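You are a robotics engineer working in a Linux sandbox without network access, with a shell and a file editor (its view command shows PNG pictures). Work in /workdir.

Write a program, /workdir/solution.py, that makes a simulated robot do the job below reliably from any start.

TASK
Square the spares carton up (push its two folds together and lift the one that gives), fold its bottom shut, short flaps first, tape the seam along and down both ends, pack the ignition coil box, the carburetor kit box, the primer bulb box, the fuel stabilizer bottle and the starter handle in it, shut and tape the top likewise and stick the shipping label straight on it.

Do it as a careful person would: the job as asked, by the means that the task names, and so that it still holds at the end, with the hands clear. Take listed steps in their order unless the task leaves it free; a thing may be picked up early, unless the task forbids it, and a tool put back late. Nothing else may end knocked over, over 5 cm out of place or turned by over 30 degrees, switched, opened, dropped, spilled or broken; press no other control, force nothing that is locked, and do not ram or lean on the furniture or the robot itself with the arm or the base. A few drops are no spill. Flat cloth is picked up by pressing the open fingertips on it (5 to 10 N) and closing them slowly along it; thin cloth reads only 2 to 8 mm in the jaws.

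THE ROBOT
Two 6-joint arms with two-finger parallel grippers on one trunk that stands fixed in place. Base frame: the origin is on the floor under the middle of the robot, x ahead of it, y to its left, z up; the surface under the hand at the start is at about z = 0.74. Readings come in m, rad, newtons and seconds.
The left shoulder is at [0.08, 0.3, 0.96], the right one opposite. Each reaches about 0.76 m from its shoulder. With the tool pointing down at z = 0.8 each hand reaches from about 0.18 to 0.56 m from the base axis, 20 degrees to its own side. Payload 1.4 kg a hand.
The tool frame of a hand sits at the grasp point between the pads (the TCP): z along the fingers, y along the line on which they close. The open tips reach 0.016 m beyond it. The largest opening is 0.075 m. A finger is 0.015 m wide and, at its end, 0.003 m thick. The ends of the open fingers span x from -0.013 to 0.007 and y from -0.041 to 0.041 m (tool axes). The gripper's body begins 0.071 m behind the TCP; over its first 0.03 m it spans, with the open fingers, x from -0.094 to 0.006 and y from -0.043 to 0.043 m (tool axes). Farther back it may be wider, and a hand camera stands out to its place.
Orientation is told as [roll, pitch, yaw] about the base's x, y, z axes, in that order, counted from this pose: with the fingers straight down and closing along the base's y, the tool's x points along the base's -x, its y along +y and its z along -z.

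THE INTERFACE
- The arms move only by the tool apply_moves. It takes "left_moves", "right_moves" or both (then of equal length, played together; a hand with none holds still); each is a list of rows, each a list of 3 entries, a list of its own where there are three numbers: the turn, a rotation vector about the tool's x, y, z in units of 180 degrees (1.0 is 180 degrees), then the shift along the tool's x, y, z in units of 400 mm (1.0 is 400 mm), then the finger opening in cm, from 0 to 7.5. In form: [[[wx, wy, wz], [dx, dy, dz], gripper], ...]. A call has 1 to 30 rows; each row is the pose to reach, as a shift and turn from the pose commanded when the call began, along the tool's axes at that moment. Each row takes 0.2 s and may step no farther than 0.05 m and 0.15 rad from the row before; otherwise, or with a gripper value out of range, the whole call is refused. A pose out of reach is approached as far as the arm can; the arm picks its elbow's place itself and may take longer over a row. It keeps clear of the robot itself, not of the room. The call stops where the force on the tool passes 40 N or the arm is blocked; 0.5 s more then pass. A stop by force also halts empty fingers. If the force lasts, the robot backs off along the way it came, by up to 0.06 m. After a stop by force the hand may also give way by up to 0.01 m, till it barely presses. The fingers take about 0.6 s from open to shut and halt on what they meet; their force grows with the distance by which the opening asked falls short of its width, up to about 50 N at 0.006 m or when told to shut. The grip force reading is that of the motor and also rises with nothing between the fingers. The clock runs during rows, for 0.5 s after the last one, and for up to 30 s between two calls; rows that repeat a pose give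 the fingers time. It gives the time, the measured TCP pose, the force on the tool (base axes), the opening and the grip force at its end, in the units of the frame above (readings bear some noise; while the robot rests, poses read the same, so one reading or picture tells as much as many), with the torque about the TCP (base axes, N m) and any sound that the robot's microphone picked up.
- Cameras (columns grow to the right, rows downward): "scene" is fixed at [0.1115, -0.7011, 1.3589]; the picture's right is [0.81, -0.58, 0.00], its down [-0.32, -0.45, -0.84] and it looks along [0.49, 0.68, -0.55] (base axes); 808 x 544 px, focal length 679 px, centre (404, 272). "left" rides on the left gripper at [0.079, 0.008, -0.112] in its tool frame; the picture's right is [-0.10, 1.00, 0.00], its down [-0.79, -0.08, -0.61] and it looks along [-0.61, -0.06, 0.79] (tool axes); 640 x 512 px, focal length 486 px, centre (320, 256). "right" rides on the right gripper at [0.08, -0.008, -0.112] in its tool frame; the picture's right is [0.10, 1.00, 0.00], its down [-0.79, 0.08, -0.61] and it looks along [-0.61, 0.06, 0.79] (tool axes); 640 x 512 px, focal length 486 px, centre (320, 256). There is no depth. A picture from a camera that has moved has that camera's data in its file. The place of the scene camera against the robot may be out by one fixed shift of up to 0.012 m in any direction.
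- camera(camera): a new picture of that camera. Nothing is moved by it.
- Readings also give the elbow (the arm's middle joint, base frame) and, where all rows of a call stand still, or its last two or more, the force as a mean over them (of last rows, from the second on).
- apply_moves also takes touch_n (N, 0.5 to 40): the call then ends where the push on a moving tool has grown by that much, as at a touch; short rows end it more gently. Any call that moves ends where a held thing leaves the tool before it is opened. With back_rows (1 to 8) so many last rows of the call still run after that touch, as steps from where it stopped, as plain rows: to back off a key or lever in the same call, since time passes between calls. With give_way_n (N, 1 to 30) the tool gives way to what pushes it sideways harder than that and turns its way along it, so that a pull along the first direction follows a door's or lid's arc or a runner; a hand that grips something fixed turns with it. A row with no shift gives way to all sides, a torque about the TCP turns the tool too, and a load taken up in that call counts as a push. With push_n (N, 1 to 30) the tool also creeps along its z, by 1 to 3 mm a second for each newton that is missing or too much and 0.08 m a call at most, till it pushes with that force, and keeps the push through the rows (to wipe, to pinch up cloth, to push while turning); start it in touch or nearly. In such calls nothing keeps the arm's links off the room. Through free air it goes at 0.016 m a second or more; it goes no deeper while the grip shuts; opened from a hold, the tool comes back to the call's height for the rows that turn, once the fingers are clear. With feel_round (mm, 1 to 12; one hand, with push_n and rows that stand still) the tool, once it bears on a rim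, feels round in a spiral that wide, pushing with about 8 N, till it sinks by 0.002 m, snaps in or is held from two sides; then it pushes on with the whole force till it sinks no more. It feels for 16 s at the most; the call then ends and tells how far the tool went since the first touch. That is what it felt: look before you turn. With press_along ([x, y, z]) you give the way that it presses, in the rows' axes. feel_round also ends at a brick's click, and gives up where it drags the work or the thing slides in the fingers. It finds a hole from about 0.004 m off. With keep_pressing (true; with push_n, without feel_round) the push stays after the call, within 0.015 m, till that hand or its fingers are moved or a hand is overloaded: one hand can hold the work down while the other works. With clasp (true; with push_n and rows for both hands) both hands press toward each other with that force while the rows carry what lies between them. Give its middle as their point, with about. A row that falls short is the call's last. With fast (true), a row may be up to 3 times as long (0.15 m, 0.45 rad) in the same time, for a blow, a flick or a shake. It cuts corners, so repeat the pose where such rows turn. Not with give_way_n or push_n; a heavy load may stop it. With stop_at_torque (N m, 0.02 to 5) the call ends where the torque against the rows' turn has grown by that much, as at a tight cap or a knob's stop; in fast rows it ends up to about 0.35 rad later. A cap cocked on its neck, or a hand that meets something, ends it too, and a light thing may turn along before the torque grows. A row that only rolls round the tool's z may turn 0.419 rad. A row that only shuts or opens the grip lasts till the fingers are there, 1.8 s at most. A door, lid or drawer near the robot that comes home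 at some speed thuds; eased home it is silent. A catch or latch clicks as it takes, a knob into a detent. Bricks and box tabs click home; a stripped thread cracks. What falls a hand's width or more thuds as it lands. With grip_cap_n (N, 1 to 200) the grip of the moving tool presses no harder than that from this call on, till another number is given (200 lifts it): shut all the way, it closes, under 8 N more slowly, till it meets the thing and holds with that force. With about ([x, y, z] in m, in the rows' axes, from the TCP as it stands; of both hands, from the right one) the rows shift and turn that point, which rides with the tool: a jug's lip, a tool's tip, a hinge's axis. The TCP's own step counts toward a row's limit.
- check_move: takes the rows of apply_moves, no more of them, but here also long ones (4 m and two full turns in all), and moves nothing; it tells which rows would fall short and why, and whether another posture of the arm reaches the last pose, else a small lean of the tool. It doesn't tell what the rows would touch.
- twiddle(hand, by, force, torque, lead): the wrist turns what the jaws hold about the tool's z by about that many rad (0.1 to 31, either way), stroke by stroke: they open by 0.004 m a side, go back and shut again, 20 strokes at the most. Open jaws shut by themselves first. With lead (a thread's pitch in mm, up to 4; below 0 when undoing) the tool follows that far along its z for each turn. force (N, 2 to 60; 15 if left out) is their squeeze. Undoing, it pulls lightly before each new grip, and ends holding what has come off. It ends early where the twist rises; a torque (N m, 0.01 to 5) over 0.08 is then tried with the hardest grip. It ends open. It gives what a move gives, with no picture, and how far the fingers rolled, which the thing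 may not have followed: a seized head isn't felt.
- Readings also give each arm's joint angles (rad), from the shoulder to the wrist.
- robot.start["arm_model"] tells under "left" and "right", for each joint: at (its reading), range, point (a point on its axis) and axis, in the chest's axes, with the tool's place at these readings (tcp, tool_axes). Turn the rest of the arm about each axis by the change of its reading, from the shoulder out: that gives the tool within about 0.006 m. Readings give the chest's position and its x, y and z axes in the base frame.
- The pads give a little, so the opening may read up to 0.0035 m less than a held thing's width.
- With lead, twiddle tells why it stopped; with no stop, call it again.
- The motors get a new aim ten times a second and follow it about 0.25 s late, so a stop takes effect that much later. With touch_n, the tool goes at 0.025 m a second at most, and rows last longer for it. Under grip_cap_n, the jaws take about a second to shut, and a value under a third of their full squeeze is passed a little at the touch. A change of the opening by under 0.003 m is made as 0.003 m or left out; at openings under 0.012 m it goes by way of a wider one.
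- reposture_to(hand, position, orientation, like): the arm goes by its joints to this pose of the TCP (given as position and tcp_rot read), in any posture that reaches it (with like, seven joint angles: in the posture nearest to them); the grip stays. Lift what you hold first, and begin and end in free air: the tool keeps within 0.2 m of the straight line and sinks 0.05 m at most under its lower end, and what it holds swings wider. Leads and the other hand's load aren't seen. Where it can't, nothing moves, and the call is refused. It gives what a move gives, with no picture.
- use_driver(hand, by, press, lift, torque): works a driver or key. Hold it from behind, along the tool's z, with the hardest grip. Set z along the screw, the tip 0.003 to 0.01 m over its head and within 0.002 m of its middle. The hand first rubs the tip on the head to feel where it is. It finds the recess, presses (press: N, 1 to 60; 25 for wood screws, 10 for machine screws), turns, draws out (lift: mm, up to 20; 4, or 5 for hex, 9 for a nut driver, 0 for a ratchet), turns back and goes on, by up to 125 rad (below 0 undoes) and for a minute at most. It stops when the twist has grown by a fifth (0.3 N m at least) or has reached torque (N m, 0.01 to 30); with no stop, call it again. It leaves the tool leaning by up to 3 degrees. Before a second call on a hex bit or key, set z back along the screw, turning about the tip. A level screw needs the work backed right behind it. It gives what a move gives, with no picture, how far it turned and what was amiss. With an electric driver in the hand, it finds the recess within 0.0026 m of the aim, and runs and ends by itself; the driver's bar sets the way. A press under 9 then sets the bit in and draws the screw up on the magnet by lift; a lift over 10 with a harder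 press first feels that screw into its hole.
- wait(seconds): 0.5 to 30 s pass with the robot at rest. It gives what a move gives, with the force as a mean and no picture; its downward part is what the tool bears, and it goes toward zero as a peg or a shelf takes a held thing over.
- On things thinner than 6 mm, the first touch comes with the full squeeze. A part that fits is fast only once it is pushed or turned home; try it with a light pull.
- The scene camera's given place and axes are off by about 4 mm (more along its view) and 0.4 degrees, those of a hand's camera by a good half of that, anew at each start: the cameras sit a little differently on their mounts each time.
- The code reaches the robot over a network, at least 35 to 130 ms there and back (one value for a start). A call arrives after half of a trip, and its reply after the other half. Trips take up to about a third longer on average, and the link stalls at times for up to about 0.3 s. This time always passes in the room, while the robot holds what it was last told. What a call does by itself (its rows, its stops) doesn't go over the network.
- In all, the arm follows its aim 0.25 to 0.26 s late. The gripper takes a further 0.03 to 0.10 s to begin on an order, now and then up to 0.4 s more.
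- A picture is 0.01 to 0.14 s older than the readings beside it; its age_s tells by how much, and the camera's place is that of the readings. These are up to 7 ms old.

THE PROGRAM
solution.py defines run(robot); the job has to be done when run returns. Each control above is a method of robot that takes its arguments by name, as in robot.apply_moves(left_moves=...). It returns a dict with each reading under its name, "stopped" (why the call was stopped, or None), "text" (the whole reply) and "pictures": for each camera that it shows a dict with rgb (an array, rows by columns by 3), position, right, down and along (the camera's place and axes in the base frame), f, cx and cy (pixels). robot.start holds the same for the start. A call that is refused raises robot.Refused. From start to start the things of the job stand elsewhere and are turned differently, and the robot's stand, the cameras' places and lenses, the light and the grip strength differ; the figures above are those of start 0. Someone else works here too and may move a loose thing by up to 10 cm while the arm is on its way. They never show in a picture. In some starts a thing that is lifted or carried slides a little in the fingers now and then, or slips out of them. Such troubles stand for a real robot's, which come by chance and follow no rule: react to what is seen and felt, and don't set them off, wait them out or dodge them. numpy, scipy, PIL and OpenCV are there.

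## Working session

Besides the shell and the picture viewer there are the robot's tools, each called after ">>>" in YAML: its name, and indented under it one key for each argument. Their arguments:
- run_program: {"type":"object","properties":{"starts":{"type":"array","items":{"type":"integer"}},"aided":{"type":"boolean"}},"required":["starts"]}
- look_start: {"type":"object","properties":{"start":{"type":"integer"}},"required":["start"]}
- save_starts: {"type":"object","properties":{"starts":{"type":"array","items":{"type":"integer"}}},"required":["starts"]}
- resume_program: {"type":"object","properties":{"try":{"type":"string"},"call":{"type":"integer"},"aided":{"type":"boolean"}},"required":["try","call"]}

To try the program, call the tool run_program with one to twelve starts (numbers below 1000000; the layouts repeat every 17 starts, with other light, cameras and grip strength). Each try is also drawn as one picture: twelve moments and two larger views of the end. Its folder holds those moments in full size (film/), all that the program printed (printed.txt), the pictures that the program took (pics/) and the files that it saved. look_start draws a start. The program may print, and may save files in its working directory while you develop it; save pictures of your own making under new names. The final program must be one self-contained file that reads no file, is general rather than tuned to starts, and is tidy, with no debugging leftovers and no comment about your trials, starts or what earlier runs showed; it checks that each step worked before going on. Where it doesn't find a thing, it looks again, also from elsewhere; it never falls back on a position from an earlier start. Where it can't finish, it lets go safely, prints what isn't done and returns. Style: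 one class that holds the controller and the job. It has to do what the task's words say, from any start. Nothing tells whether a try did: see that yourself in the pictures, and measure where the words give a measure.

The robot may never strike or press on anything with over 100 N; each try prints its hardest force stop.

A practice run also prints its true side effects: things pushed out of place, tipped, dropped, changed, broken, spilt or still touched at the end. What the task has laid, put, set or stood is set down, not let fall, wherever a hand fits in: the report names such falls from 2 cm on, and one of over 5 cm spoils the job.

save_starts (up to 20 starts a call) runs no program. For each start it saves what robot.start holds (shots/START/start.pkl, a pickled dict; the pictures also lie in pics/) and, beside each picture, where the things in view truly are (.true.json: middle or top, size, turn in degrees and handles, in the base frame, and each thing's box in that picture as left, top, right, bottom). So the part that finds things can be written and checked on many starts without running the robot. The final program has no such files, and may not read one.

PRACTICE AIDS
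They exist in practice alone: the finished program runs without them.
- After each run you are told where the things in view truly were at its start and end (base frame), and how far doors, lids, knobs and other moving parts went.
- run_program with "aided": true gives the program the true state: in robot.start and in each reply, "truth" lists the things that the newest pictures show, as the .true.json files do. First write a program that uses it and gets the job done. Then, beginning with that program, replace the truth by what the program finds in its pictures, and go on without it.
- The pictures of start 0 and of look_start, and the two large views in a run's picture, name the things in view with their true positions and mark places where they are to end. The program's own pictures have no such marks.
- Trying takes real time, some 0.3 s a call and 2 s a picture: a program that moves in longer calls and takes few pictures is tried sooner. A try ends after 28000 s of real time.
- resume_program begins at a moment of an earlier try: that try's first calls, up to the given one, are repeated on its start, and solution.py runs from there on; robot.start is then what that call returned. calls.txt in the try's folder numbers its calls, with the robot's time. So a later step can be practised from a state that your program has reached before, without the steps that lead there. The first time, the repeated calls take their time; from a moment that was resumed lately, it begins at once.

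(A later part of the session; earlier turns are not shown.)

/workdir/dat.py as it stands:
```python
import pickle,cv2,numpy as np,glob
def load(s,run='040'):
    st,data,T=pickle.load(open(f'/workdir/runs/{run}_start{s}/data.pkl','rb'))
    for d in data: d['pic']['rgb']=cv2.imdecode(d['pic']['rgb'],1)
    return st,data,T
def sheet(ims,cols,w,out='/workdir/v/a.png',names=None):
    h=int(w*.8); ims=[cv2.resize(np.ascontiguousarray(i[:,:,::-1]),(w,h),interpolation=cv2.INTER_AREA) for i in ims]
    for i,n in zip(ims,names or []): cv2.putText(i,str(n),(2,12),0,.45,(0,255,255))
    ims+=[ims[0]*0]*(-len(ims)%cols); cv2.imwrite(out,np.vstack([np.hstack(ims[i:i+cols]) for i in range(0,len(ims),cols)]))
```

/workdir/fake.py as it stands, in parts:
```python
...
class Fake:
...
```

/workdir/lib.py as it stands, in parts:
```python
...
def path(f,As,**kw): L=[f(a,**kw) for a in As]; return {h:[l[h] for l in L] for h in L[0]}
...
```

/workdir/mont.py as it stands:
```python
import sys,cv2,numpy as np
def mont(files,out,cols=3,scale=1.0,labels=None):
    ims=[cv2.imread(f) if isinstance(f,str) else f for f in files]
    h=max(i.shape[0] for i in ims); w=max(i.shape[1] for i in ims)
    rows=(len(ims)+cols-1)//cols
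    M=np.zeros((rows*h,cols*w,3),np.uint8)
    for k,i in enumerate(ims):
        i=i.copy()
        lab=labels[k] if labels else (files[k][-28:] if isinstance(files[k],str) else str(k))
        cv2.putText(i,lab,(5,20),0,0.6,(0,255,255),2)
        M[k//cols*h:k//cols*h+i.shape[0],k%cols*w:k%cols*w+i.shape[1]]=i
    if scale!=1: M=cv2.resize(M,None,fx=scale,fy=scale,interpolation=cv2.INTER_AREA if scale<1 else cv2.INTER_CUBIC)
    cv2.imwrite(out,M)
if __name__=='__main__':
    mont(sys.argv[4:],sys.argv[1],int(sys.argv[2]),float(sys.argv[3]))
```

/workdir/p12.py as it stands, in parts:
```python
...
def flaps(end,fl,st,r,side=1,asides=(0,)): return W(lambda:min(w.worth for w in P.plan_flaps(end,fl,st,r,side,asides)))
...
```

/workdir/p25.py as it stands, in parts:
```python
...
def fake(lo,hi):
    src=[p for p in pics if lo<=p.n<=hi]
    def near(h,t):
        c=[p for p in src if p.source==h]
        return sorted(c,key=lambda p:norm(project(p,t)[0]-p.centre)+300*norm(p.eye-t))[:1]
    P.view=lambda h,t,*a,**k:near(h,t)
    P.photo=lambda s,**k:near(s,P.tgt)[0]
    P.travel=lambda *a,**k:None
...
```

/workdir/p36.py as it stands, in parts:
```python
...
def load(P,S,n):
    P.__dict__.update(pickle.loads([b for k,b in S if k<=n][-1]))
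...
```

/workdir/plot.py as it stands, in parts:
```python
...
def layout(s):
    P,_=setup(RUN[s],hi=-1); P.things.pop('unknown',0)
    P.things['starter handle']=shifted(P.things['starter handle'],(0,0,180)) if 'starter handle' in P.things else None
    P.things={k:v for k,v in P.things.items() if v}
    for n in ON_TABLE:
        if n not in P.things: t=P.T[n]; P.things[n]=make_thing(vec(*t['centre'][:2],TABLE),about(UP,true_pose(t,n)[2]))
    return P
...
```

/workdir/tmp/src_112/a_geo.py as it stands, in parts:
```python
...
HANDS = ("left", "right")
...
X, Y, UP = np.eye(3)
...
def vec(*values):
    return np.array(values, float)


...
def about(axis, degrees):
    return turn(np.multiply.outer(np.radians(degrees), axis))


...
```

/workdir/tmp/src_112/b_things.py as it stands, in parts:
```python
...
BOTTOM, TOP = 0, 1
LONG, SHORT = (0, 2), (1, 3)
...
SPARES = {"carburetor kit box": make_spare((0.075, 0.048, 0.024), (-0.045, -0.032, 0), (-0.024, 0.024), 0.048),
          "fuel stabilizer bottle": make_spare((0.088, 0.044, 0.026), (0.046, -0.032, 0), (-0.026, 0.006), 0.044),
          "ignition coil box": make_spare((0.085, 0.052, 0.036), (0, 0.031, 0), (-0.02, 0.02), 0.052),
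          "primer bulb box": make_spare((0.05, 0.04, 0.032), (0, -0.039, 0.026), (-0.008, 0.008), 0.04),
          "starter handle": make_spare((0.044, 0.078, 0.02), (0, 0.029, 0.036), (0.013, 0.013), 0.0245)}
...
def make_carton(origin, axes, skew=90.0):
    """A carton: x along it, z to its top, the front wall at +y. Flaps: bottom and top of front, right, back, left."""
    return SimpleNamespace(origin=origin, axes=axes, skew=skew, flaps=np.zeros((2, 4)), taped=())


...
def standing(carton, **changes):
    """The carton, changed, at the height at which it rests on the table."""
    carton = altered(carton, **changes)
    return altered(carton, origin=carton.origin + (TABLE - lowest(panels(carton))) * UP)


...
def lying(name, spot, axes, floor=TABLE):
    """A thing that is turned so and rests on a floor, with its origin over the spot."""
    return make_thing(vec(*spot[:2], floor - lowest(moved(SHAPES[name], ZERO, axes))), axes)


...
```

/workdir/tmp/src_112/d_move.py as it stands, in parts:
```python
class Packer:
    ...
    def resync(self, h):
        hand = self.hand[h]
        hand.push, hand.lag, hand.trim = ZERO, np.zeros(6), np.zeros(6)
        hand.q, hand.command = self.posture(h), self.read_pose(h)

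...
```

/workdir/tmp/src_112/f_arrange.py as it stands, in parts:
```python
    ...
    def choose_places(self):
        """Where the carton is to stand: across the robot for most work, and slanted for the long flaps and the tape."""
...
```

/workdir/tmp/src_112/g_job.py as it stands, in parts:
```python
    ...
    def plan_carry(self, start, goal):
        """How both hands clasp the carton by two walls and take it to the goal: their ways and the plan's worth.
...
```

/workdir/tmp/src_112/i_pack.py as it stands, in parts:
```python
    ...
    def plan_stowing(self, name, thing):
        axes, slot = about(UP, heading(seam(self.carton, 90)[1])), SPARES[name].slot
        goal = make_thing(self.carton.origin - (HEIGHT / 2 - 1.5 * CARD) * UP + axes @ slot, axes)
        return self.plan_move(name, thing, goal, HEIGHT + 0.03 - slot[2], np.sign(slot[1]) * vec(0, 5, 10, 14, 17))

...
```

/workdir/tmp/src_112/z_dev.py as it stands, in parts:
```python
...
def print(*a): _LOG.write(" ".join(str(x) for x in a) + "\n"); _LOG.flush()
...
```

View /workdir/v/a.png

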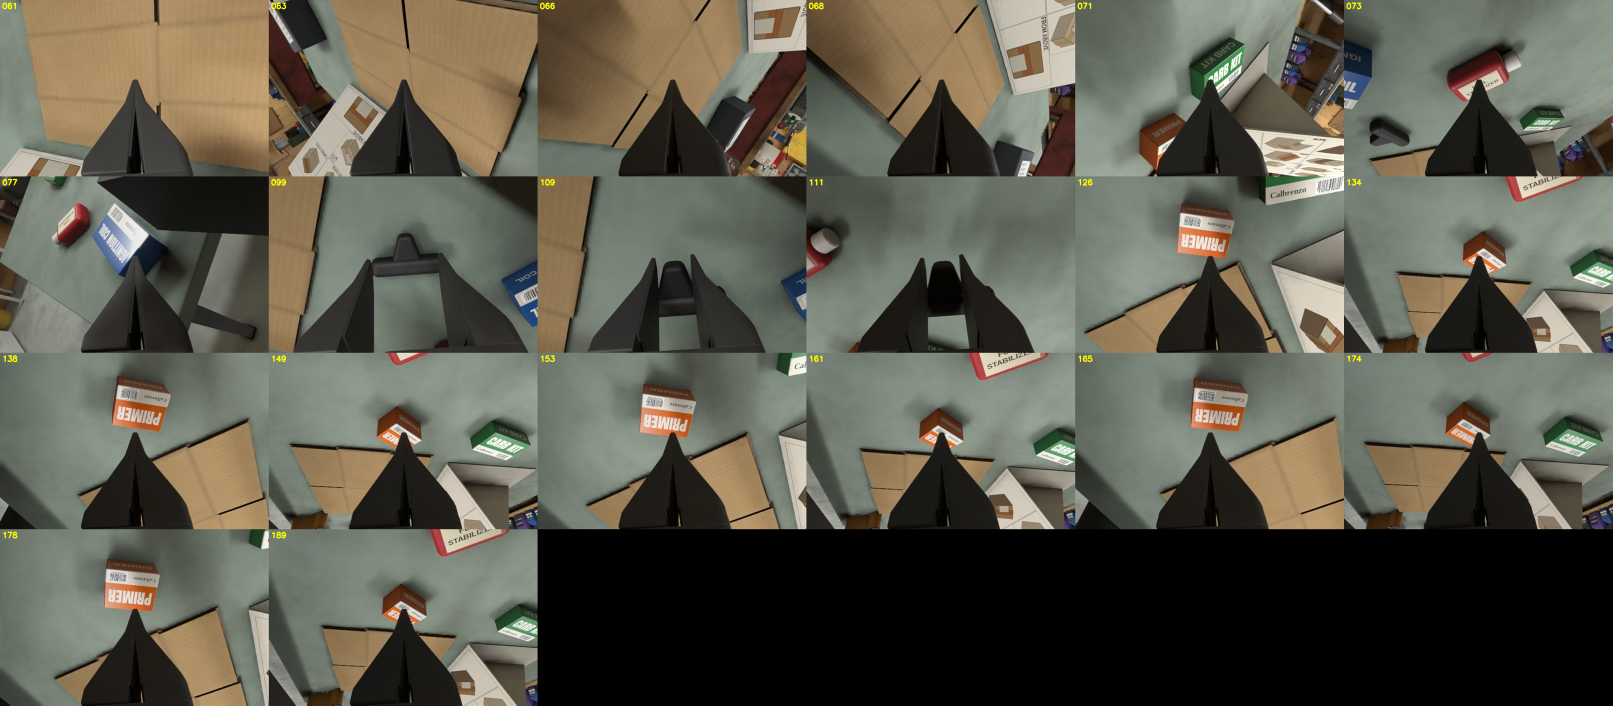

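View /workdir/runs/112_start133/film.png

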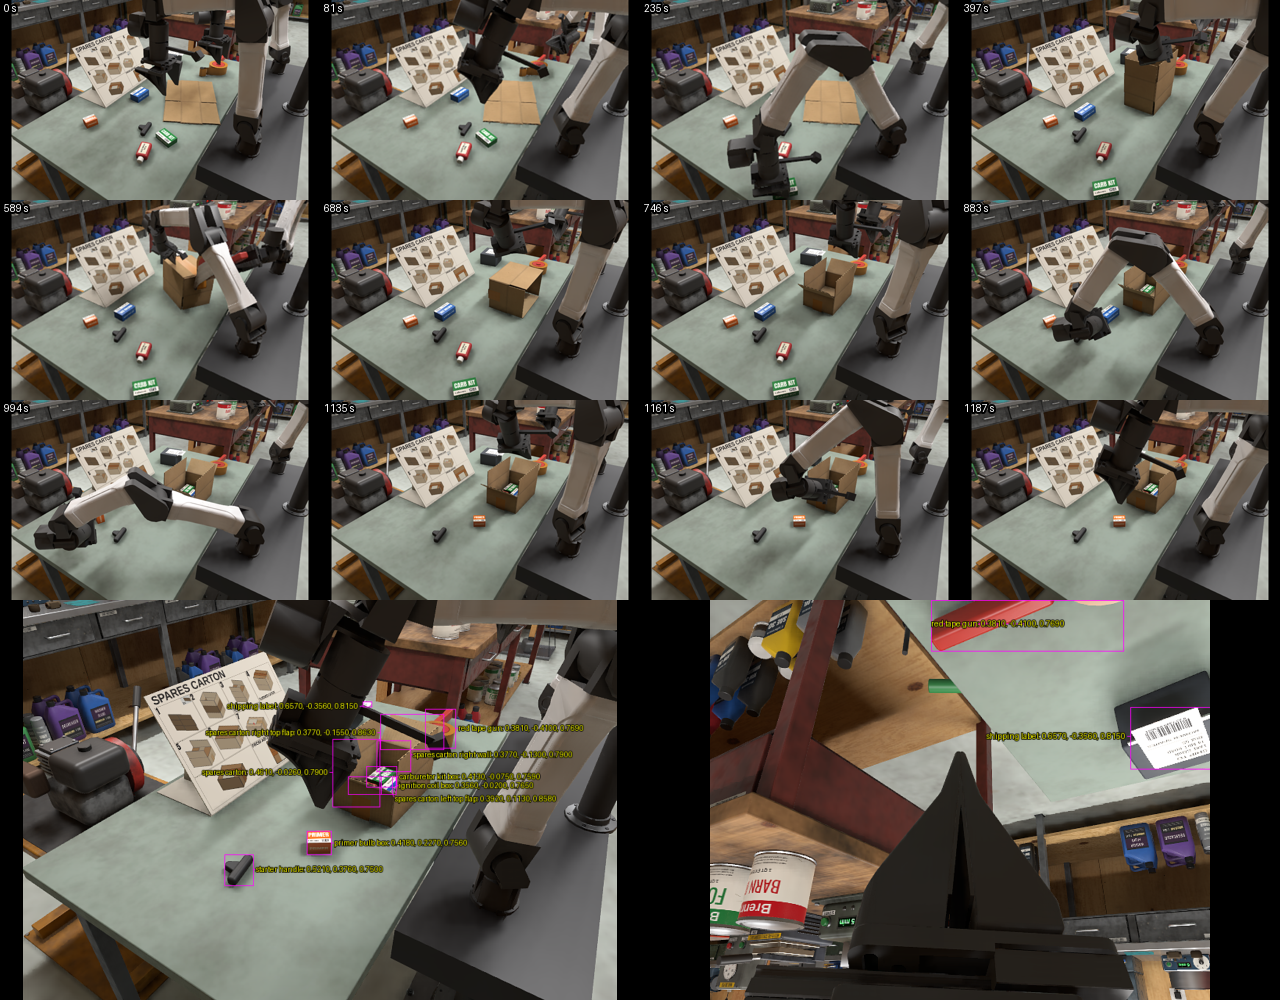

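View /workdir/runs/112_start129/film.png

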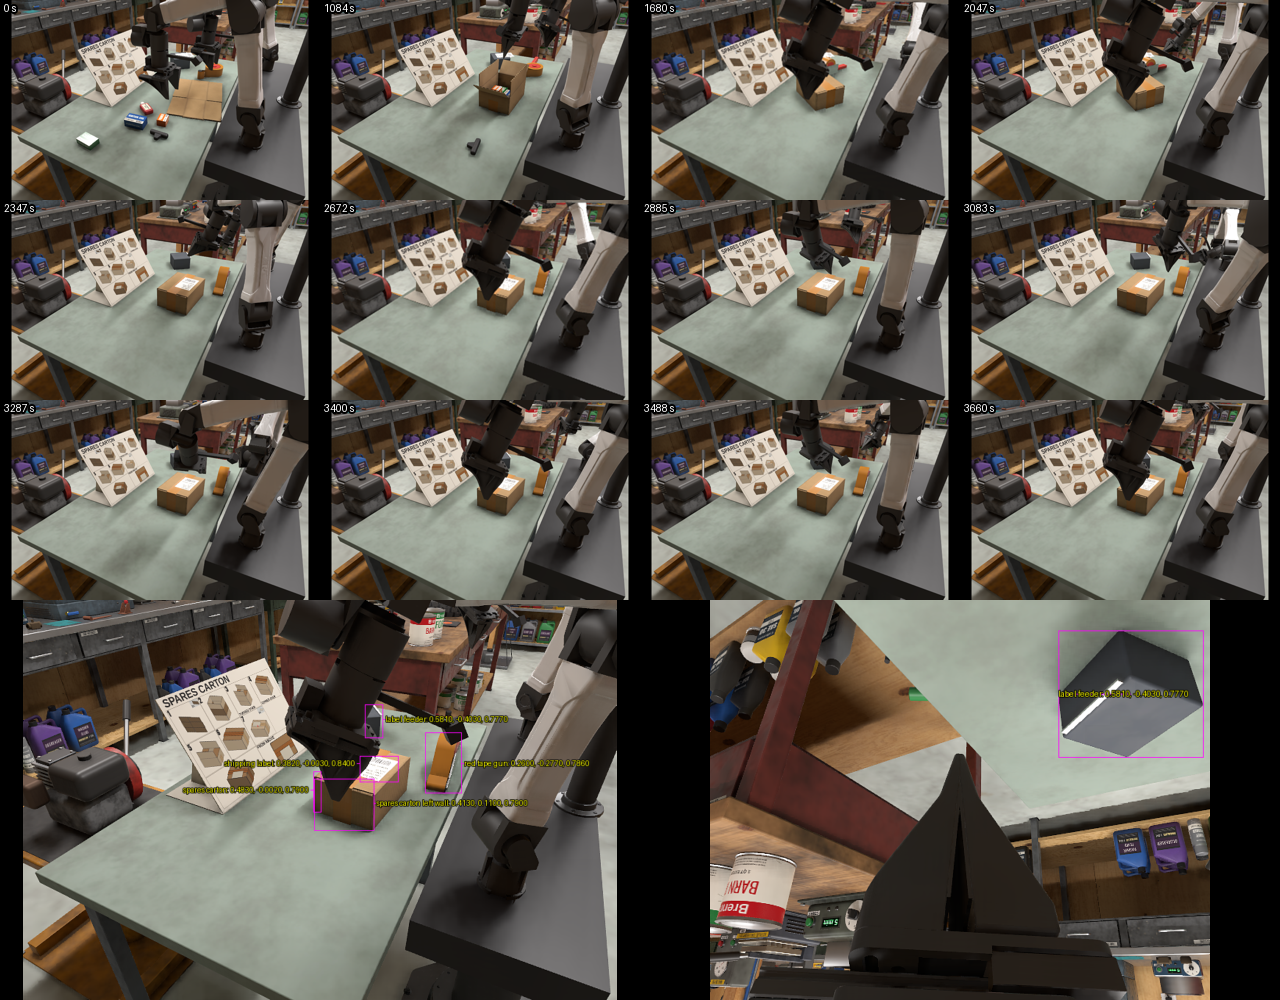

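```bash
cd /workdir && cat src/i_pack.py; sed -n 1,130p src/g_job.py
```

```text
    # ------------------------------------------------------------ packing

    def plan_stowing(self, name, thing):
        axes, slot = about(UP, heading(seam(self.carton, 90)[1])), SPARES[name].slot
        goal = make_thing(self.carton.origin - (HEIGHT / 2 - 1.5 * CARD) * UP + axes @ slot, axes)
        return self.plan_move(name, thing, goal, HEIGHT + 0.03 - slot[2], np.sign(slot[1]) * vec(0, 5, 10, 14, 17))

    def packed(self, name):
        return box_distance(self.things[name].origin, [(self.carton.origin, self.carton.axes, vec(LENGTH, WIDTH, 1) / 2)])[0] < 0

    def pack(self, name):
        for tries in range(5):
            if self.packed(name):
                return
            self.stand(TOP, self.across)
            plan = self.things[name].axes[2, 2] > 0.5 and self.doubts[name] < 2 and self.plan_stowing(name, self.things[name])
            if plan and (plan.worth > 0.3 or tries):
                self.transfer(name, plan)
                self.trace("packed", plan.hand)  #D
                self.see_carton()
            else:
                self.bring(name, self.work_zone()[:1] + disc(self.across.origin, 0.15, 1), packing=True)
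        raise RuntimeError(f"the {name} can't be put into the carton")

    # ------------------------------------------------------------ the label

    @staticmethod
    def label_spot(carton, pinch):
        """Where the label is to lie: lengthwise on one of the flaps, with its y away from the end that is pinched."""
        top, along = seam(carton, 70)
        return make_thing(top + pinch.flap * LABEL_ASIDE * np.cross(along, UP), about(UP, heading(along) - 90))

    def label_pose(self, carton, pinch, angle, rise=0.0, back=0.0):
        """The tool pose in which the label's free end lies on its spot and the label rises from there at this angle."""
        span = 0.99 * (LABEL[1] - pinch.depth)
        place = vec(pinch.aside, LABEL[1] / 2 - span * cos(angle), span * sin(angle) + rise)
        place = place - back * level(heading(pinch.axes[:, 2]))
        return gripping(self.label_spot(carton, pinch), (place - pinch.axes @ TIP, pinch.axes))

    def plan_label(self, name, bearing):
        """How the right hand pinches the label, by its end or else by a corner, so that it can also lay it on the carton
        when that has this bearing. The fingers meet the label tilted; it then lies in their plane, which slopes as it is laid."""
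        thing, feeder, carton = self.things[name], self.things["label feeder"], standing(self.carton, origin=self.across.origin)
        carton = shifted(carton, (0, 0, wrap(bearing - heading(carton.axes[:, 0]), 180)))
        depth, least = (0.022, 14) if name == "label" else (0.014, 28)
        skew, tilt, flip, slope = np.array(list(product(
            (0, 45, -45, 60, -60, 75, -75), range(least, 50, 7), (0, 180), (12, 20, 28, 35)))).T
        G, flat = (about(UP, skew) @ about(X, -90 - angle) @ about(UP, flip) for angle in (tilt, 0))
        peel = np.where(skew[:, None] == 0, PEEL, CORNER_PEEL)
        pinches = [SimpleNamespace(aside=0.026 * np.sign(a), depth=depth, flap=1 if a > 0 else -1, slope=b,
                                   axes=about(X, -b) @ R, peel=c) for a, b, c, R in zip(skew, slope, peel, flat)]
        g, back = LABEL_END + np.outer([pinch.aside for pinch in pinches], X) + depth * Y - G @ TIP, -flat[:, :, 2]
        boxes = self.obstacles("carton", "label feeder", "label", *SPARES) + body_of("label feeder", feeder)[:1]
        stages = [(thing.origin + (g + shift) @ thing.axes.T, thing.axes @ G, boxes + panels(carton))
                  for shift in (ZERO, 0.04 * back, peel)]
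        stages += [(*map(np.array, zip(*[self.label_pose(shifted(carton, (0, 0, twist)), pinch, *stage) for pinch in pinches])),
                    boxes, panels(carton)) for stage, twist in product(LAYING, (-4, 4))]
        k, worth = self.best("right", stages, (tilt - least + abs(slope - 28)) / 25 + abs(skew) / 40 + (80 - bearing) / 100, 0)
        print("   label plan", bearing, k is not None and (skew[k], tilt[k], flip[k], slope[k]), round(worth, 2))  #D
        return SimpleNamespace(worth=worth, place=carton, way=k is not None and (g[k], G[k], back[k], pinches[k]))

    def see_label(self):
        """Looks whether the label juts from the feeder or has dropped against its front, and tells which of the two to go by."""
        feeder, pictures = self.things["label feeder"], [self.photo("scene")]
        edge = vec(*feeder.origin[:2], TABLE) + feeder.axes @ FEEDER_EDGE
        for facing in (-feeder.axes[:, 1], UP):
            pictures += self.view("right", edge, 0.3, facing=facing)
        guesses = [feeder]
        for lean in range(45, 86, 5):
            axes = feeder.axes @ about(X, lean) @ about(UP, 180)
            foot = edge + axes[:, 1] * FEEDER_EDGE[2] / sin(lean)
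            guesses.append(make_thing(foot - axes @ (LABEL_END + LABEL[1] * Y), axes))
        self.things.pop("label", None)
        label, share = max((self.match("label", guess, pictures, spread=(0.015, 0.015, 8, 0.008)) for guess in guesses),
                           key=lambda found: found[1])
        print("   label lies", label.origin + label.axes @ LABEL_BOX[0], label.axes[:, 2], round(share, 2), label.seen)  #D
        if share < 0.5:
            raise RuntimeError("the label is neither on the feeder nor against it")
        if label.axes[2, 2] > 0.9:
            return "label feeder"
        self.things["label"] = label
        return "label"

    def take_label(self, name, place, axes, back, pinch):
        """Pinches the label, coming along its plane, and draws it off the feeder."""
        self.nudge("right", grip=0, hold=6, grip_cap_n=200)
        self.empty_grip = self.reading["right_grasp_force"]
        self.approach("right", name, (place + (pinch.depth + 0.021) * back, axes), 3.0)
        thing = self.things[name]
        self.move({"right": [gripping(thing, (place + (pinch.depth + 0.011) * back, axes))]}, speed=0.04)
        self.settle("right")
        self.move({"right": [gripping(thing, (place, axes))]}, speed=0.04)
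        self.trace("at label", "right")  #D
        self.nudge("right", grip=0, hold=5, strict=False, grip_cap_n=200)
        print("   label grip", self.reading["right_width"], self.reading["right_grasp_force"], self.empty_grip)  #D
        self.trace("pinched", "right")  #D
        self.hold("right", "label")
        self.pinch = altered(pinch, home=self.aim("right"))
        self.things.pop("label", None)
        self.nudge("right", thing.axes @ pinch.peel, speed=0.05, strict=False)
        self.trace("peeled", "right")  #D
        sheet = np.array(list(product((-0.025, 0.025), (0.04, 0.07, 0.1), [0]))) - pinch.aside * X
        self.hand["right"].held = np.c_[sheet @ about(X, pinch.slope + DROOP) @ pinch.axes + TIP, np.full(6, 0.015)]

    def see_pinch(self):
        """Looks from the left hand how far the label has turned between the fingers, so that it is laid straight all the same."""
        pinch, (p, R), sloped = self.pinch, self.pose("right"), about(X, -self.pinch.slope)

        def sheet(change):
            axes = R @ pinch.axes.T @ sloped @ about(UP, change[2]) @ about(X, -DROOP - change[3]) @ about(Y, change[4])
            place = vec(change[0] - pinch.aside, change[1] + LABEL[1] / 2 - pinch.depth, 0)
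            return p + R @ TIP + axes @ place, axes, LABEL_BOX[2]

        middle, axes, _ = sheet(np.zeros(5))
        pictures, spread = self.view("left", middle, 0.28, facing=axes[:, 2], held=False), vec(0.006, 0.006, 20, 5, 6)
        fits = [fit(lambda trial: [([sheet(trial)], "white")], vec(0, 0, twist, 0, 0), spread, pictures, FAR, FURNITURE)
                for twist in (0, 18, -18)]
        change, share, seen = max(fits, key=lambda found: found[1])
        skew = np.mean(wrap(heading(sheet(change)[1]) - heading(axes))[:2])
        t = self.seen.get("shipping label"); print("   pinch seen", f"#{self.n}", change, round(share, 2), seen, round(skew, 1), t and (t["yaw"], t["tilt"], (t["centre"] - sheet(change)[0]).round(3)))  #D
        for part in (1, 0.75, 0.5, 0.25) if share > 0.5 and seen > 30 and abs(skew) > 2.5 else ():
            turned = altered(pinch, axes=sloped @ about(UP, -part * skew) @ sloped.T @ pinch.axes)
            if all(self.solve("right", *self.label_pose(self.carton, turned, *stage))[1][0] > 0.02 for stage in LAYING):
                self.pinch = turned
                return

    def lay_label(self):
        """Lands the label's free end, lowers it taut, and lets go while the left hand holds it down."""
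        def pose(*stage):
            return self.label_pose(self.carton, self.pinch, *stage)

        spot, boxes, steep = self.label_spot(self.carton, self.pinch), self.obstacles("carton"), self.pinch.slope + DROOP
        (across, along, _), spots = spot.axes.T, touching(spot.origin, UP, self.turns)
        self.travel("right", *pose(steep, 0.03))
        self.see_pinch()
        low = arm_balls(self.arm["right"], self.solve("right", *pose(5))[0], hand_balls(-1, 0))
        k, _ = self.best("left", [(spots + x * along + z * UP, self.turns, boxes, panels(self.carton), other)
                                  for x, z, other in ((0.035, 0, low), (0.035, 0.03, low), (-0.05, 0, None))],
                         1 + self.turns[:, :, 2] @ unit(UP + 0.5 * along))
        if k is None:
            raise RuntimeError("the left hand can't press the label on")
        self.move({"right": [pose(steep, 0.03)]}, speed=0.06)
        self.check_carton()
        self.settle("right")
        self.trace("over spot", "right", "left")  #D
        self.move({"right": [pose(angle) for angle in np.linspace(steep, 5, 6)]}, speed=0.04)
        self.hold("right")
        self.travel("left", spots[k] + 0.035 * along + 0.03 * UP, self.turns[k], 0)
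        self.move({"left": [(spots[k] + 0.035 * along,), (None, None, None, -6 * UP)]}, speed=0.05)
        self.nudge("right", grip=1.0, hold=2)
        self.move({"right": [pose(5, 0, 0.04), pose(5, 0.04, 0.04)]}, speed=0.04)
        self.park("right")
        way = [(None, None, None, ZERO), (self.aim("left")[0] + 0.008 * UP,)]
        for i, x in enumerate(np.linspace(0.047, -0.047, 6)):
            for y in (0.025, 0, -0.025)[::1 - 2 * (i % 2)]:
                p = spots[k] + x * along + y * across
                way += [(p + gap * UP, None, None, -push * UP) for gap, push in (
                    (0.008, 0), (0, 2.4), (0, 4.8), (0, 4.8), (0, 2.4), (0.008, 0))]
        self.move({"left": way}, speed=0.14)
        self.nudge("left", 0.04 * UP)
        self.trace("labelled", "left")  #D

    def return_label(self):
        """Lowers a label that couldn't be laid to where it was taken, and lets go."""
        p, R = self.pinch.home
        self.travel("right", p + 0.08 * UP, R)
        self.move({"right": [(p,)]}, speed=0.05, strict=False)
        self.hold("right")
        self.nudge("right", grip=3.0, hold=3)
        self.back_off("right")

    def label(self):
        if not self.hand["right"].load:
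            name = self.see_label() if self.failures else "label feeder"
            plan = self.good_enough((self.plan_label(name, bearing) for bearing in range(80, 19, -10)), 0.7)
            if not plan.way:
                raise RuntimeError("the label is out of reach")
            self.stand(TOP, plan.place)
            self.park("left")
            self.take_label(name, *plan.way)
        self.lay_label()

    def check_label(self):
        """Looks whether the label lies straight on the top."""
        self.see_carton()
        guess = self.label_spot(self.carton, self.pinch)
        pictures = [picture for h in HANDS for picture in self.view(h, guess.origin, 0.3, facing=UP)]
        change, share, _ = fit(lambda trial: [(moved([(ZERO, *LABEL_BOX[1:])], **vars(shifted(guess, trial))), "white")],
                               ZERO, POSE_SPREAD, pictures, FAR, FURNITURE)
        print("   label seen", change, round(share, 2), _, self.T.get("shipping label", {}).get("yaw"))  #D
        if share < 0.5 or abs(change[2]) > 8:
            raise RuntimeError("the label doesn't lie straight on the carton")

    # ------------------------------------------------------------ the carton

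    def plan_carry(self, start, goal):
        """How both hands clasp the carton by two walls and take it to the goal: their ways and the plan's worth.

        A carton that is tipped is clasped near its weight's middle, so that it turns with the fingertips and doesn't swing."""
        spin = rotvec_of(goal.axes @ start.axes.T)
        count = 2 + int(np.degrees(norm(spin)) / 8)
        cartons = [standing(start, origin=start.origin + (goal.origin - start.origin) * f, axes=turn(spin * f) @ start.axes)
                   for f in np.linspace(0, 1, count)]
        cartons = [start] + [altered(c, origin=c.origin + 0.014 * UP) for c in cartons] + [goal]
        around, lean, flip, roll = np.array(list(product(range(0, 360, 6), (52, 58, 64, 70), (0, 180), (0, 18, -18)))).T
        turns, boxes = about(X, around) @ about(Y, -lean) @ about(Y, -90) @ about(UP, 90 + flip + roll), self.obstacles("carton")
        costs = abs(lean - 62) / 60 + abs(roll) / 50
        pivot = (0.005 * goal.axes[2] + 0.011 * UP * len(start.taped)) * (start.axes[2] @ goal.axes[2] < 0.5)

        def poses(normal, carton, gap, rows=slice(None)):
            R = carton.axes @ frame(UP, normal) @ turns[rows]
            spot = pivot + normal * (np.abs(normal) @ vec(LENGTH, WIDTH, 0) / 2 + CARD + gap)
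            return touching(carton.origin + carton.axes @ spot, carton.axes @ normal, R), R

        def stages_of(option, h):
            some = [(start, 0.025), (goal, 0.025)] + [(c, 0) for c in [start, goal] + cartons[1:-1:3] + cartons[-2:-1]]
            return [(*poses(option[h], c, gap), boxes, panels(c)) for c, gap in some], costs + 0.3 * abs(option[h][1])

        normals = [n for n in (X, -X, Y, -Y) if max(abs(c.axes[2] @ n) for c in (start, goal)) < 0.3
                   and (start.axes + goal.axes)[1] @ n > 0.3]
        found, worth = self.share([{h: SIDE[h] * normal for h in HANDS} for normal in normals], stages_of)
        if found is None:
            return SimpleNamespace(worth=worth, goal=goal)
        normal, picks = found[0]["left"], found[1]
        clasped = [(c, 0, 8 if normal[0] else 5.5) for c in cartons]
        steps = [(start, 0.025, 0), (start, 0, 0), *clasped, (goal, 0, 0), (goal, 0.025, 0)]
        ways = {h: [(*poses(normal * SIDE[h], c, gap, k), 0, -squeeze * SIDE[h] * c.axes @ normal) for c, gap, squeeze in steps]
                for h, k in picks.items()}
        return SimpleNamespace(worth=worth, goal=goal, ways=ways)

    def carry(self, plan):
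        """Carries the carton and looks how it stands. One that is tipped may also have stayed as it was, or have rolled on."""
        print("   carry", plan.goal.origin[:2], round(heading(plan.goal.axes[:, 0])), plan.goal.axes[:, 2].round(), round(plan.worth, 2))  #D
        self.reach(plan.ways)
        self.maybe = [plan.goal]
        for rows, speed, hold in ((slice(1, 3), 0.05, 1), (slice(3, -3), 0.1, 0), (slice(-3, None), 0.05, 0)):
            self.move({h: way[rows] for h, way in plan.ways.items()}, speed=speed, hold=hold)
        spin = rotvec_of(plan.goal.axes @ self.carton.axes.T)
        rolled = [standing(plan.goal, origin=plan.goal.origin + run * unit(np.cross(spin, UP)), axes=turn(spin) @ plan.goal.axes)
                  for run in (0, 0.06, 0.11) if norm(spin[:2]) > 1]
        self.carton, self.maybe = plan.goal, [*rolled, self.carton]
        self.see_carton()

    @staticmethod
    def good_enough(plans, worth=0.35):
        """The first plan that is at ease, else the best."""
        seen = []
        for plan in plans:
            seen.append(plan)
            if plan.worth > worth:
                break
        return max(seen, key=lambda plan: plan.worth, default=None)

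    def stand(self, end, place):
        """Stands the carton at a work place with this end up: tips it as often as it takes, and turns it.

        Where it hasn't followed a turn, the next turn is wider."""
        def at(origin, bearing, tip=0):
            return standing(carton, origin=origin, axes=about(UP, wrap(bearing - now, 180)) @ carton.axes @ about(X, tip))

        lag = 0
        for _ in range(8):
            carton, bearing = self.carton, heading(place.axes[:, 0])
            rise, now = (2 * end - 1) * carton.axes[2, 2], heading(carton.axes[:, 0])
            if rise > 0.9 and abs(wrap(bearing - now, 180)) < 8 and norm((carton.origin - place.origin)[:2]) < 0.02:
                return
            tips = [tip for tip in (90, -90) if (2 * end - 1) * (carton.axes @ about(X, tip))[2, 2] > rise + 0.5]
            if tips:
                spots = [self.across.origin + vec(x, y, 0) for y, x in product((0, 0.035, -0.035), (0, -0.025, 0.025))]
                tips.sort(key=lambda tip: (at(spots[0], 90, tip).axes @ at(spots[0], 90).axes.T)[2, 0])
                tipped = self.good_enough(altered(self.plan_carry(at(spot, 90), at(spot, 90, tip)), spot=spot)
                                          for spot, tip in product(spots, tips))
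                there = abs(wrap(now - 90, 180)) < 5 and norm((carton.origin - tipped.spot)[:2]) < 0.012
                goals = [tipped.goal] + [at(tipped.spot, 90)] * (not there)
            else:
                goals = [at(place.origin, bearing + lag)] + [at(place.origin, now + wrap(bearing - now, 180) / 2)] * bool(
                    abs(wrap(bearing - now, 180)) > 20)
            plan = self.good_enough(self.plan_carry(carton, goal) for goal in goals)
            if plan.worth == -np.inf:
                raise RuntimeError("the carton can't be clasped")
            self.carry(plan)
            lag = np.clip(wrap(heading(plan.goal.axes[:, 0]) - heading(self.carton.axes[:, 0]), 180), -15, 15) * (abs(
                wrap(heading(self.carton.axes[:, 0]) - now, 180)) < 8)
        raise RuntimeError("the carton didn't come to stand as it should")

    # ------------------------------------------------------------ the flaps

    def plan_flap(self, h, carton, end, wall, stages, radius, side, aside, fence):
        """How a hand bears on a flap, from outside (side 1) or from inside (-1).

        A stage gives the flap's angle (None: at rest), the tips' gap from it and their distance from the hinge."""
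        turns, follow = np.concatenate([self.turns] * 2), np.repeat([0.0, 0.3], len(self.turns))
        rest, boxes = carton.flaps[end, wall], self.obstacles("carton") + fence
        head_on = np.abs(turns[:, :, 2] @ walls(carton)[2][wall])

        def poses(rows, angle, gap=0.0, out=radius):
            angle = rest if angle is None else angle
            inner = max(angle, 0) if side > 0 else angle
            hinge, edge, face = flap_frame(carton, end, wall, inner)
            R = turn(np.outer(follow[rows], np.radians(inner) * np.cross(face, edge))) @ turns[rows]
            point = hinge + FLAP * flap_frame(carton, end, wall, angle)[1] - (FLAP - out) * edge
            point = point + side * (CARD / 2 + gap) * face + aside * walls(carton)[1][wall % 2]
            return touching(point, side * face, R), R, side * face

        def at(angle, gap=0.0, out=radius, force=0.0):
            p, R, face = poses(slice(k, k + 1), angle, gap, out)
            return p[0], R[0], 0, -face * force

        k, worth = self.best(h, [(*poses(slice(None), *stage)[:2], boxes,
                                  panels(bent(carton, end, [wall], rest if stage[0] is None else stage[0]))) for stage in stages],
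                             0.2 * (1 + side * turns[:, :, 2] @ flap_frame(carton, end, wall, side * 60)[2])
                             + 8 * np.maximum(head_on - 0.45, 0) * (rest < 25))
        return SimpleNamespace(hand=h, end=end, wall=wall, side=side, radius=radius, at=at, worth=worth,
                               fresh=abs(rest) < 15, angle=rest, force=CREASE[wall % 2] / radius)

    def plan_flaps(self, end, flaps, stages, radii, side=1, asides=(0,)):
        """Each hand's work on the flap of its side. The arms keep to their sides of the carton's middle."""
        middle, _, inward, _ = walls(self.carton)
        near, far = sorted(flaps, key=lambda i: -middle[i][1])
        fence = [(self.carton.origin, frame(UP, inward[near]), vec(0.001, 0.4 if flaps == SHORT else 0.15, 0.6))]
        works = [max((self.plan_flap(h, self.carton, end, wall, stages, radius, side, aside, fence) for aside in asides),
                     key=lambda work: work.worth) for h, wall, radius in zip(HANDS, (near, far), radii)]
```

```bash
cd /workdir && grep -n "def " src/h_tape.py; grep -n "RESTS" src/*.py; sed -n 1,75p src/h_tape.py; cat src/z_dev.py | head -80
```

```text
4:    def hold_flaps(self, end, force=15.0):
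19:    def take_gun(self):
24:    def return_gun(self):
30:    def tape(self, end):
44:    def tape_is_whole(self, end):
56:    def tape_shows(self, carton, pictures):
65:    def roll_tape(self, end):
79:        def at(spot, normal, gap=0.0, force=0.0, drag=0.0, lean=None):
83:        def backed(way, **options):
87:        def touched(spot, normal):
94:        def land(spot, normal):
100:        def roll(goal, normal):
115:        def finish(face, following):
144:    def sounds(self):
149:    def hold_aside(self, gun_ways):
src/b_things.py:95:RESTS = dict.fromkeys(LOOKS, [np.eye(3)]) | dict.fromkeys(SPARES, [np.eye(3), about(X, -90), about(Y, -90)])
src/b_things.py:96:RESTS["tape gun"] = [np.eye(3), about(X, 180)]
src/e_look.py:259:        guesses, pictures, likely = [lying(name, guess.origin, axes) for axes in (guess.axes, *RESTS[name])], [], guess
src/e_look.py:274:                likely, share = self.find(name, [lying(name, vec(0.3, 0), axes) for axes in RESTS[name]], pictures, 0.7)

    # ------------------------------------------------------------ taping

    def hold_flaps(self, end, force=15.0):
        """The left hand's open fingers lay both long flaps down, near the end at which the tape will arrive."""
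        top, along = seam(self.carton)
        R = frame(-along * sin(38) - UP * cos(38), along)
        stages = [(35, 0.035, 0), (35, 0.005, 0)] + [(angle, 0, (angle - 40) / 5) for angle in range(45, 91, 9)]
        way = [(touching(top + 0.068 * along + (0.056 * cos(angle) + gap) * UP, UP, R), R,
                min(7.5, 200 * (0.076 - 0.056 * sin(angle))), -UP * push) for angle, gap, push in stages]
        self.travel("left", *way[0][:3])
        self.check_carton()
        self.maybe = [self.carton]
        self.move({"left": way[1:] + [(None, None, None, -force * UP)]}, speed=0.04, hold=2)
        flaps = self.carton.flaps.copy()
        flaps[end] = 90
        self.carton = altered(self.carton, flaps=flaps)

    def take_gun(self):
        if self.things["tape gun"].axes[2, 2] < 0:
            raise RuntimeError("the tape gun lies on its other side")
        self.take("right", "tape gun", GUN_GRASP)

    def return_gun(self):
        if "tape gun" in self.homes:
            if not self.hand["right"].load:
                self.take_gun()
            self.put("right", self.homes["tape gun"])

    def tape(self, end):
        """Tapes a seam, puts the gun back and looks at the tape. A gun that has dropped and is hard to get is left till later."""
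        if end not in self.sealed:
            self.roll_tape(end)
        self.park("left")
        if self.failures < 4:
            self.return_gun()
        if not self.tape_is_whole(end):
            if self.runs < 4 or end not in self.carton.taped:
                self.sealed.discard(end)
                raise RuntimeError("the tape has a gap, or doesn't hold the flaps down")
            print("The tape holds the flaps, but may have a gap.")
        self.runs = 0

    def tape_is_whole(self, end):
        """Whether the tape shows all along its way, and so holds the flaps down."""
        pictures = self.see_carton()
        shut = self.match("carton", altered(bent(self.carton, end, range(4), 90), taped={*self.carton.taped, end}), pictures)[0]
        far, _, near = tape_way(shut)
        for h, (spot, normal) in (("right", far[1:]), ("left", near[::2])):
            pictures += self.view(h, spot, 0.3, facing=normal, above=19)
        whole = all(self.tape_shows(shut, pictures))
        if whole or self.carton.flaps[end, LONG].min() > 75:
            self.carton = shut
        return whole

    def tape_shows(self, carton, pictures):
        """For each stretch of the upper end's seam that is in sight, whether it has the tape's deeper colour."""
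        (top, along), (far, _, near) = seam(carton), tape_way(carton)
        cells = [(spot - down * UP, normal) for spot, normal in (far[1:], near[::2]) for down in (0.005, 0.022)]
        cells += [(top + x * along, UP) for x in np.linspace(-0.096, 0.096, 11)]
        depths = [tape_depth(pictures, *cell, np.cross(UP, along), self.obstacles("carton")) for cell in cells]
        print("   tape", f"#{self.n}", np.round(depths, 2))  #D
        return [depth > 0.1 for depth in depths if not np.isnan(depth)]

    def roll_tape(self, end):
        """Rolls the tape on from end to end and cuts it, while the left hand holds the flaps and the carton.

        The roller goes round the edges without pressing, or it would shoot over them. The tape is heard to rip off
        the roll while it is being laid, and to snap when it is cut."""
        self.stand(end, self.slanted)
        self.park("left")
        self.take_gun()
        self.hold_flaps(end)
        self.trace("held")  #D
        (top, along), (far, over, near) = seam(self.carton), tape_way(self.carton)


from scipy.optimize import least_squares
import pickle, os, time as _time, traceback
np.set_printoptions(precision=4, suppress=True, linewidth=220)
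_LOG = open("log.txt", "w") if os.getcwd() != "/workdir" else __import__("sys").stdout
_print = print
def print(*a): _LOG.write(" ".join(str(x) for x in a) + "\n"); _LOG.flush()
WN = ["front", "right", "back", "left"]
class Spy:
    def __init__(s, robot, dev): s.robot, s.dev, s.start, s.Refused = robot, dev, robot.start, robot.Refused
    def __getattr__(s, name):
        def call(**kw):
            r = getattr(s.robot, name)(**kw); s.dev.n += 1; s.dev.upd(r)
            x = [l for l in r.get("text", "").split("\n") if l and not l.startswith(("t:", "left_", "right_", "chest", "right joints", "left joints", "stops so far"))]
            if r.get("stopped") or "out of reach" in r.get("text", ""): print("  STOP", s.dev.n, x)
            elif name != "camera" and x: print("  TEXT", s.dev.n, x)
            return r
        return call
def true_pose(t, n): return vec(*t["centre"][:2], t["yaw"] - 90 * (n == "starter handle"))
class Dev(Packer):
    def __init__(s, robot, state=None):
        s.n = 0; s.k = 0; s.T = {}; s.seen = {}; s.upd(robot.start); s._fake = getattr(robot, "rows", None) == 0
        start = robot.start
        if state:
            first = pickle.load(open(f"/workdir/runs/{state[0]}/pics.pkl", "rb"))
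            robot.start = start = dict(first, **{k: v for k, v in start.items() if k != "pictures"})
        else: pickle.dump(start, open("pics.pkl", "wb"))
        super().__init__(Spy(robot, s))
        if state:
            pickle.dump(first, open("pics.pkl", "wb"))
            f = open(f"/workdir/runs/{state[0]}/states.pkl", "rb"); got = None
            try:
                while True:
                    n, b = pickle.load(f)
                    if n <= state[1]: got = b
            except EOFError: pass
            s.__dict__.update(pickle.loads(got)); s.n = state[1]
            for c in [s.carton, s.across, s.slanted, *s.maybe]:
                if c and not hasattr(c, "taped"): c.taped = ()
            for h in HANDS:
                if not hasattr(s.hand[h], "grasp"): s.hold(h)
    def upd(s, r):
        if r.get("truth"): s.seen = {t["name"].replace("red ", ""): t for t in r["truth"]}; s.T.update(s.seen)
    def keep(s, picture, shot, cover):
        if s._fake: return
        rec = dict(n=s.n, t=s.reading["t"], png=cv2.imencode(".png", shot["rgb"], [16, 1])[1], cover=np.float32(cover), truth=s.seen,
                   **{k: v for k, v in vars(picture).items() if k != "image"})
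        picture.n = s.n
        with open("pics.pkl", "ab") as f: pickle.dump(rec, f)
    def off(s, name, thing):
        if name == "carton":
            c = s.true_carton(s.T)
            if c is None: return "?"
            R = thing.axes @ c.axes.T
            return "%.0f %.0f %.0f mm %.1f deg sk %.0f/%.0f" % (*(1e3 * (thing.origin - c.origin)), np.degrees(rotvec_of(R))[2], thing.skew, c.skew)
        if name not in s.T: return "at %.3f %.3f %.0f" % (*thing.origin[:2], heading(thing.axes[:, 0]))
        t = true_pose(s.T[name], name)
        return "%.0f %.0f mm %.1f deg" % (*(1e3 * (thing.origin[:2] - t[:2])), wrap(heading(thing.axes[:, 0]) - t[2], 180 if "box" in name else 360))
    def judge(s, name, found):
        print("   find", name[:7], f"#{s.n}", " | ".join(s.off(name, t) + " %.2f %d" % (sh, t.seen) for t, sh in sorted(found, key=lambda x: -x[1])[:2]))
    def mark(s, name):
        print("MARK", name, "call", s.n, "t", s.reading["t"], "cpu %.0f" % _time.process_time()); s.save()
    def save(s):
        b = pickle.dumps({k: v for k, v in s.__dict__.items() if k not in ("robot", "reading", "turns") and not k.startswith("_") and not callable(v)})
        with open("states.pkl", "ab") as f: pickle.dump((s.n, b), f)
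    def play(s, rows, *a, **kw):
        s.save()
        try: return super().play(rows, *a, **kw)
        finally: s.save()
    def true_carton(s, T=None):
        T = s.seen if T is None else T
        c = altered(s.carton) if s.carton else make_carton(ZERO, np.eye(3), 2.); c.flaps = c.flaps.copy(); names = {"spares carton": 0}
        for i, w in enumerate(WN):
            if i: names[f"spares carton {w} wall"] = i
            for e, en in enumerate(("bottom", "top")):
                n = f"spares carton {w} {en} flap"; names[n] = 4 + 4 * e + i
                if n in T: c.flaps[e, i] = T[n]["now"]
            if i and f"spares carton {w} wall" in T: a = T[f"spares carton {w} wall"]["now"]; c.skew = 180 - a if i == 2 else a
        c0 = altered(c, origin=ZERO, axes=np.eye(3)); P = panels(c0); A, B = [], []
```

```bash
cd /workdir && cat plot.py | head -40; cat > p81.py <<'E'
from plot import *
import p5,fake
s=14
P=layout(s); P.table=pickle.load(open(f'tmp/table{s}.pkl','rb'))
F=fake.Fake(vars(p5),s); P.robot=F; P.reading=F.start; P._fake=True; P.failures=0; P.maybe=[]; P.tints={}
for h in HANDS: P.arm[h].error=np.zeros(15); P.resync(h)
P.choose_places()
c=standing(make_carton(vec(.385,-.02,0),about(UP,86)))
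if c.axes[2,2]<0: print('down')
c.flaps[:]=0; c.flaps[BOTTOM]=90; c.flaps[TOP,SHORT]=-41,-52; c.taped={BOTTOM}
P.carton=c
for n in list(SPARES)[:3]: P.things[n]=lying(n,c.origin,about(UP,90))
P.things['starter handle']=lying('starter handle',vec(.521,.376),about(UP,11))
for at in ((.418,.227),(.418,.26),(.418,.30),(.418,.45)):
    P.things['primer bulb box']=lying('primer bulb box',vec(*at),about(UP,-146))
    print(at,P.plan_carry(c,standing(c,origin=P.across.origin,axes=about(UP,90))).worth)
print(P.plan_stowing('primer bulb box',lying('primer bulb box',vec(.418,.227),about(UP,-146))).worth)
E
python3 p81.py
```

```text
from p5 import *
RUN={s:('070' if s in (0,3,5,9,13,15) else '071')+f'_start{s}' for s in range(17)}
def layout(s):
    P,_=setup(RUN[s],hi=-1); P.things.pop('unknown',0)
    P.things['starter handle']=shifted(P.things['starter handle'],(0,0,180)) if 'starter handle' in P.things else None
    P.things={k:v for k,v in P.things.items() if v}
    for n in ON_TABLE:
        if n not in P.things: t=P.T[n]; P.things[n]=make_thing(vec(*t['centre'][:2],TABLE),about(UP,true_pose(t,n)[2]))
    return P
def plot(P,title='',sc=330):
    im=np.full((370,int(1.42*sc),3),255,'u1'); f=lambda p:(int(im.shape[1]/2-p[1]*sc),int(295-p[0]*sc))
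    def box(b,col): cv2.polylines(im,[cv2.convexHull(np.array([f(b[0]+b[1]@(c*b[2])) for c in CUBE]))],True,col,1,cv2.LINE_AA)
    box(FURNITURE[1],(150,150,150))
    for y in(.3,-.3): cv2.circle(im,f((.06,y)),int(.53*sc),(220,220,220))
    if hasattr(P,'place'): cv2.circle(im,f(P.place),int(.13*sc),(200,200,255))
    for b in panels(P.carton): box(b,(190,130,0))
    for n,t in P.things.items():
        for b in moved(SHAPES[n],t.origin,t.axes)[:1 if n=='leaflet' else 9]+moved([LABEL_BOX]*(n=='label feeder'),t.origin,t.axes): box(b,{'i':(0,0,255),'c':(0,160,0),'p':(255,140,0),'f':(200,0,0),'t':(255,0,0)}.get(n[0],(0,0,0)))
    cv2.putText(im,str(title),(3,14),0,.5,(0,0,0)); return im
if __name__=='__main__':
    ims=[]
    for s in range(17):
        P=layout(s); P.place=vec(.4,-.01); ims.append(plot(P,s))
    sheet(ims,5,390)
   places [0.39  0.    0.863] [ 0.42  -0.02   0.863] 143.99999999999997
(0.418, 0.227) -inf
(0.418, 0.26) -inf
(0.418, 0.3) -inf
(0.418, 0.45) -inf
   move plan primer  left 0.0 0.0 -20.0 -0.008 -14.0 -7.0 0.17
0.16748399272117004
```

```bash
cd /workdir && python3 - <<'E'
import glob,cv2,os,json
from mont import mont
d='runs/112_start133'
n=lambda f:int(os.path.basename(f).split('_')[0])
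fs=sorted(glob.glob(d+'/pics/*.png'),key=n)
fs=[f for f in fs if 'right' not in f][-52:-12]
mont([cv2.resize(cv2.imread(f)[:420],(640,420)) for f in fs],'v/a.png',8,0.33,[os.path.basename(f)[:-4] for f in fs])
print('ok')
E
```

```text
ok
```

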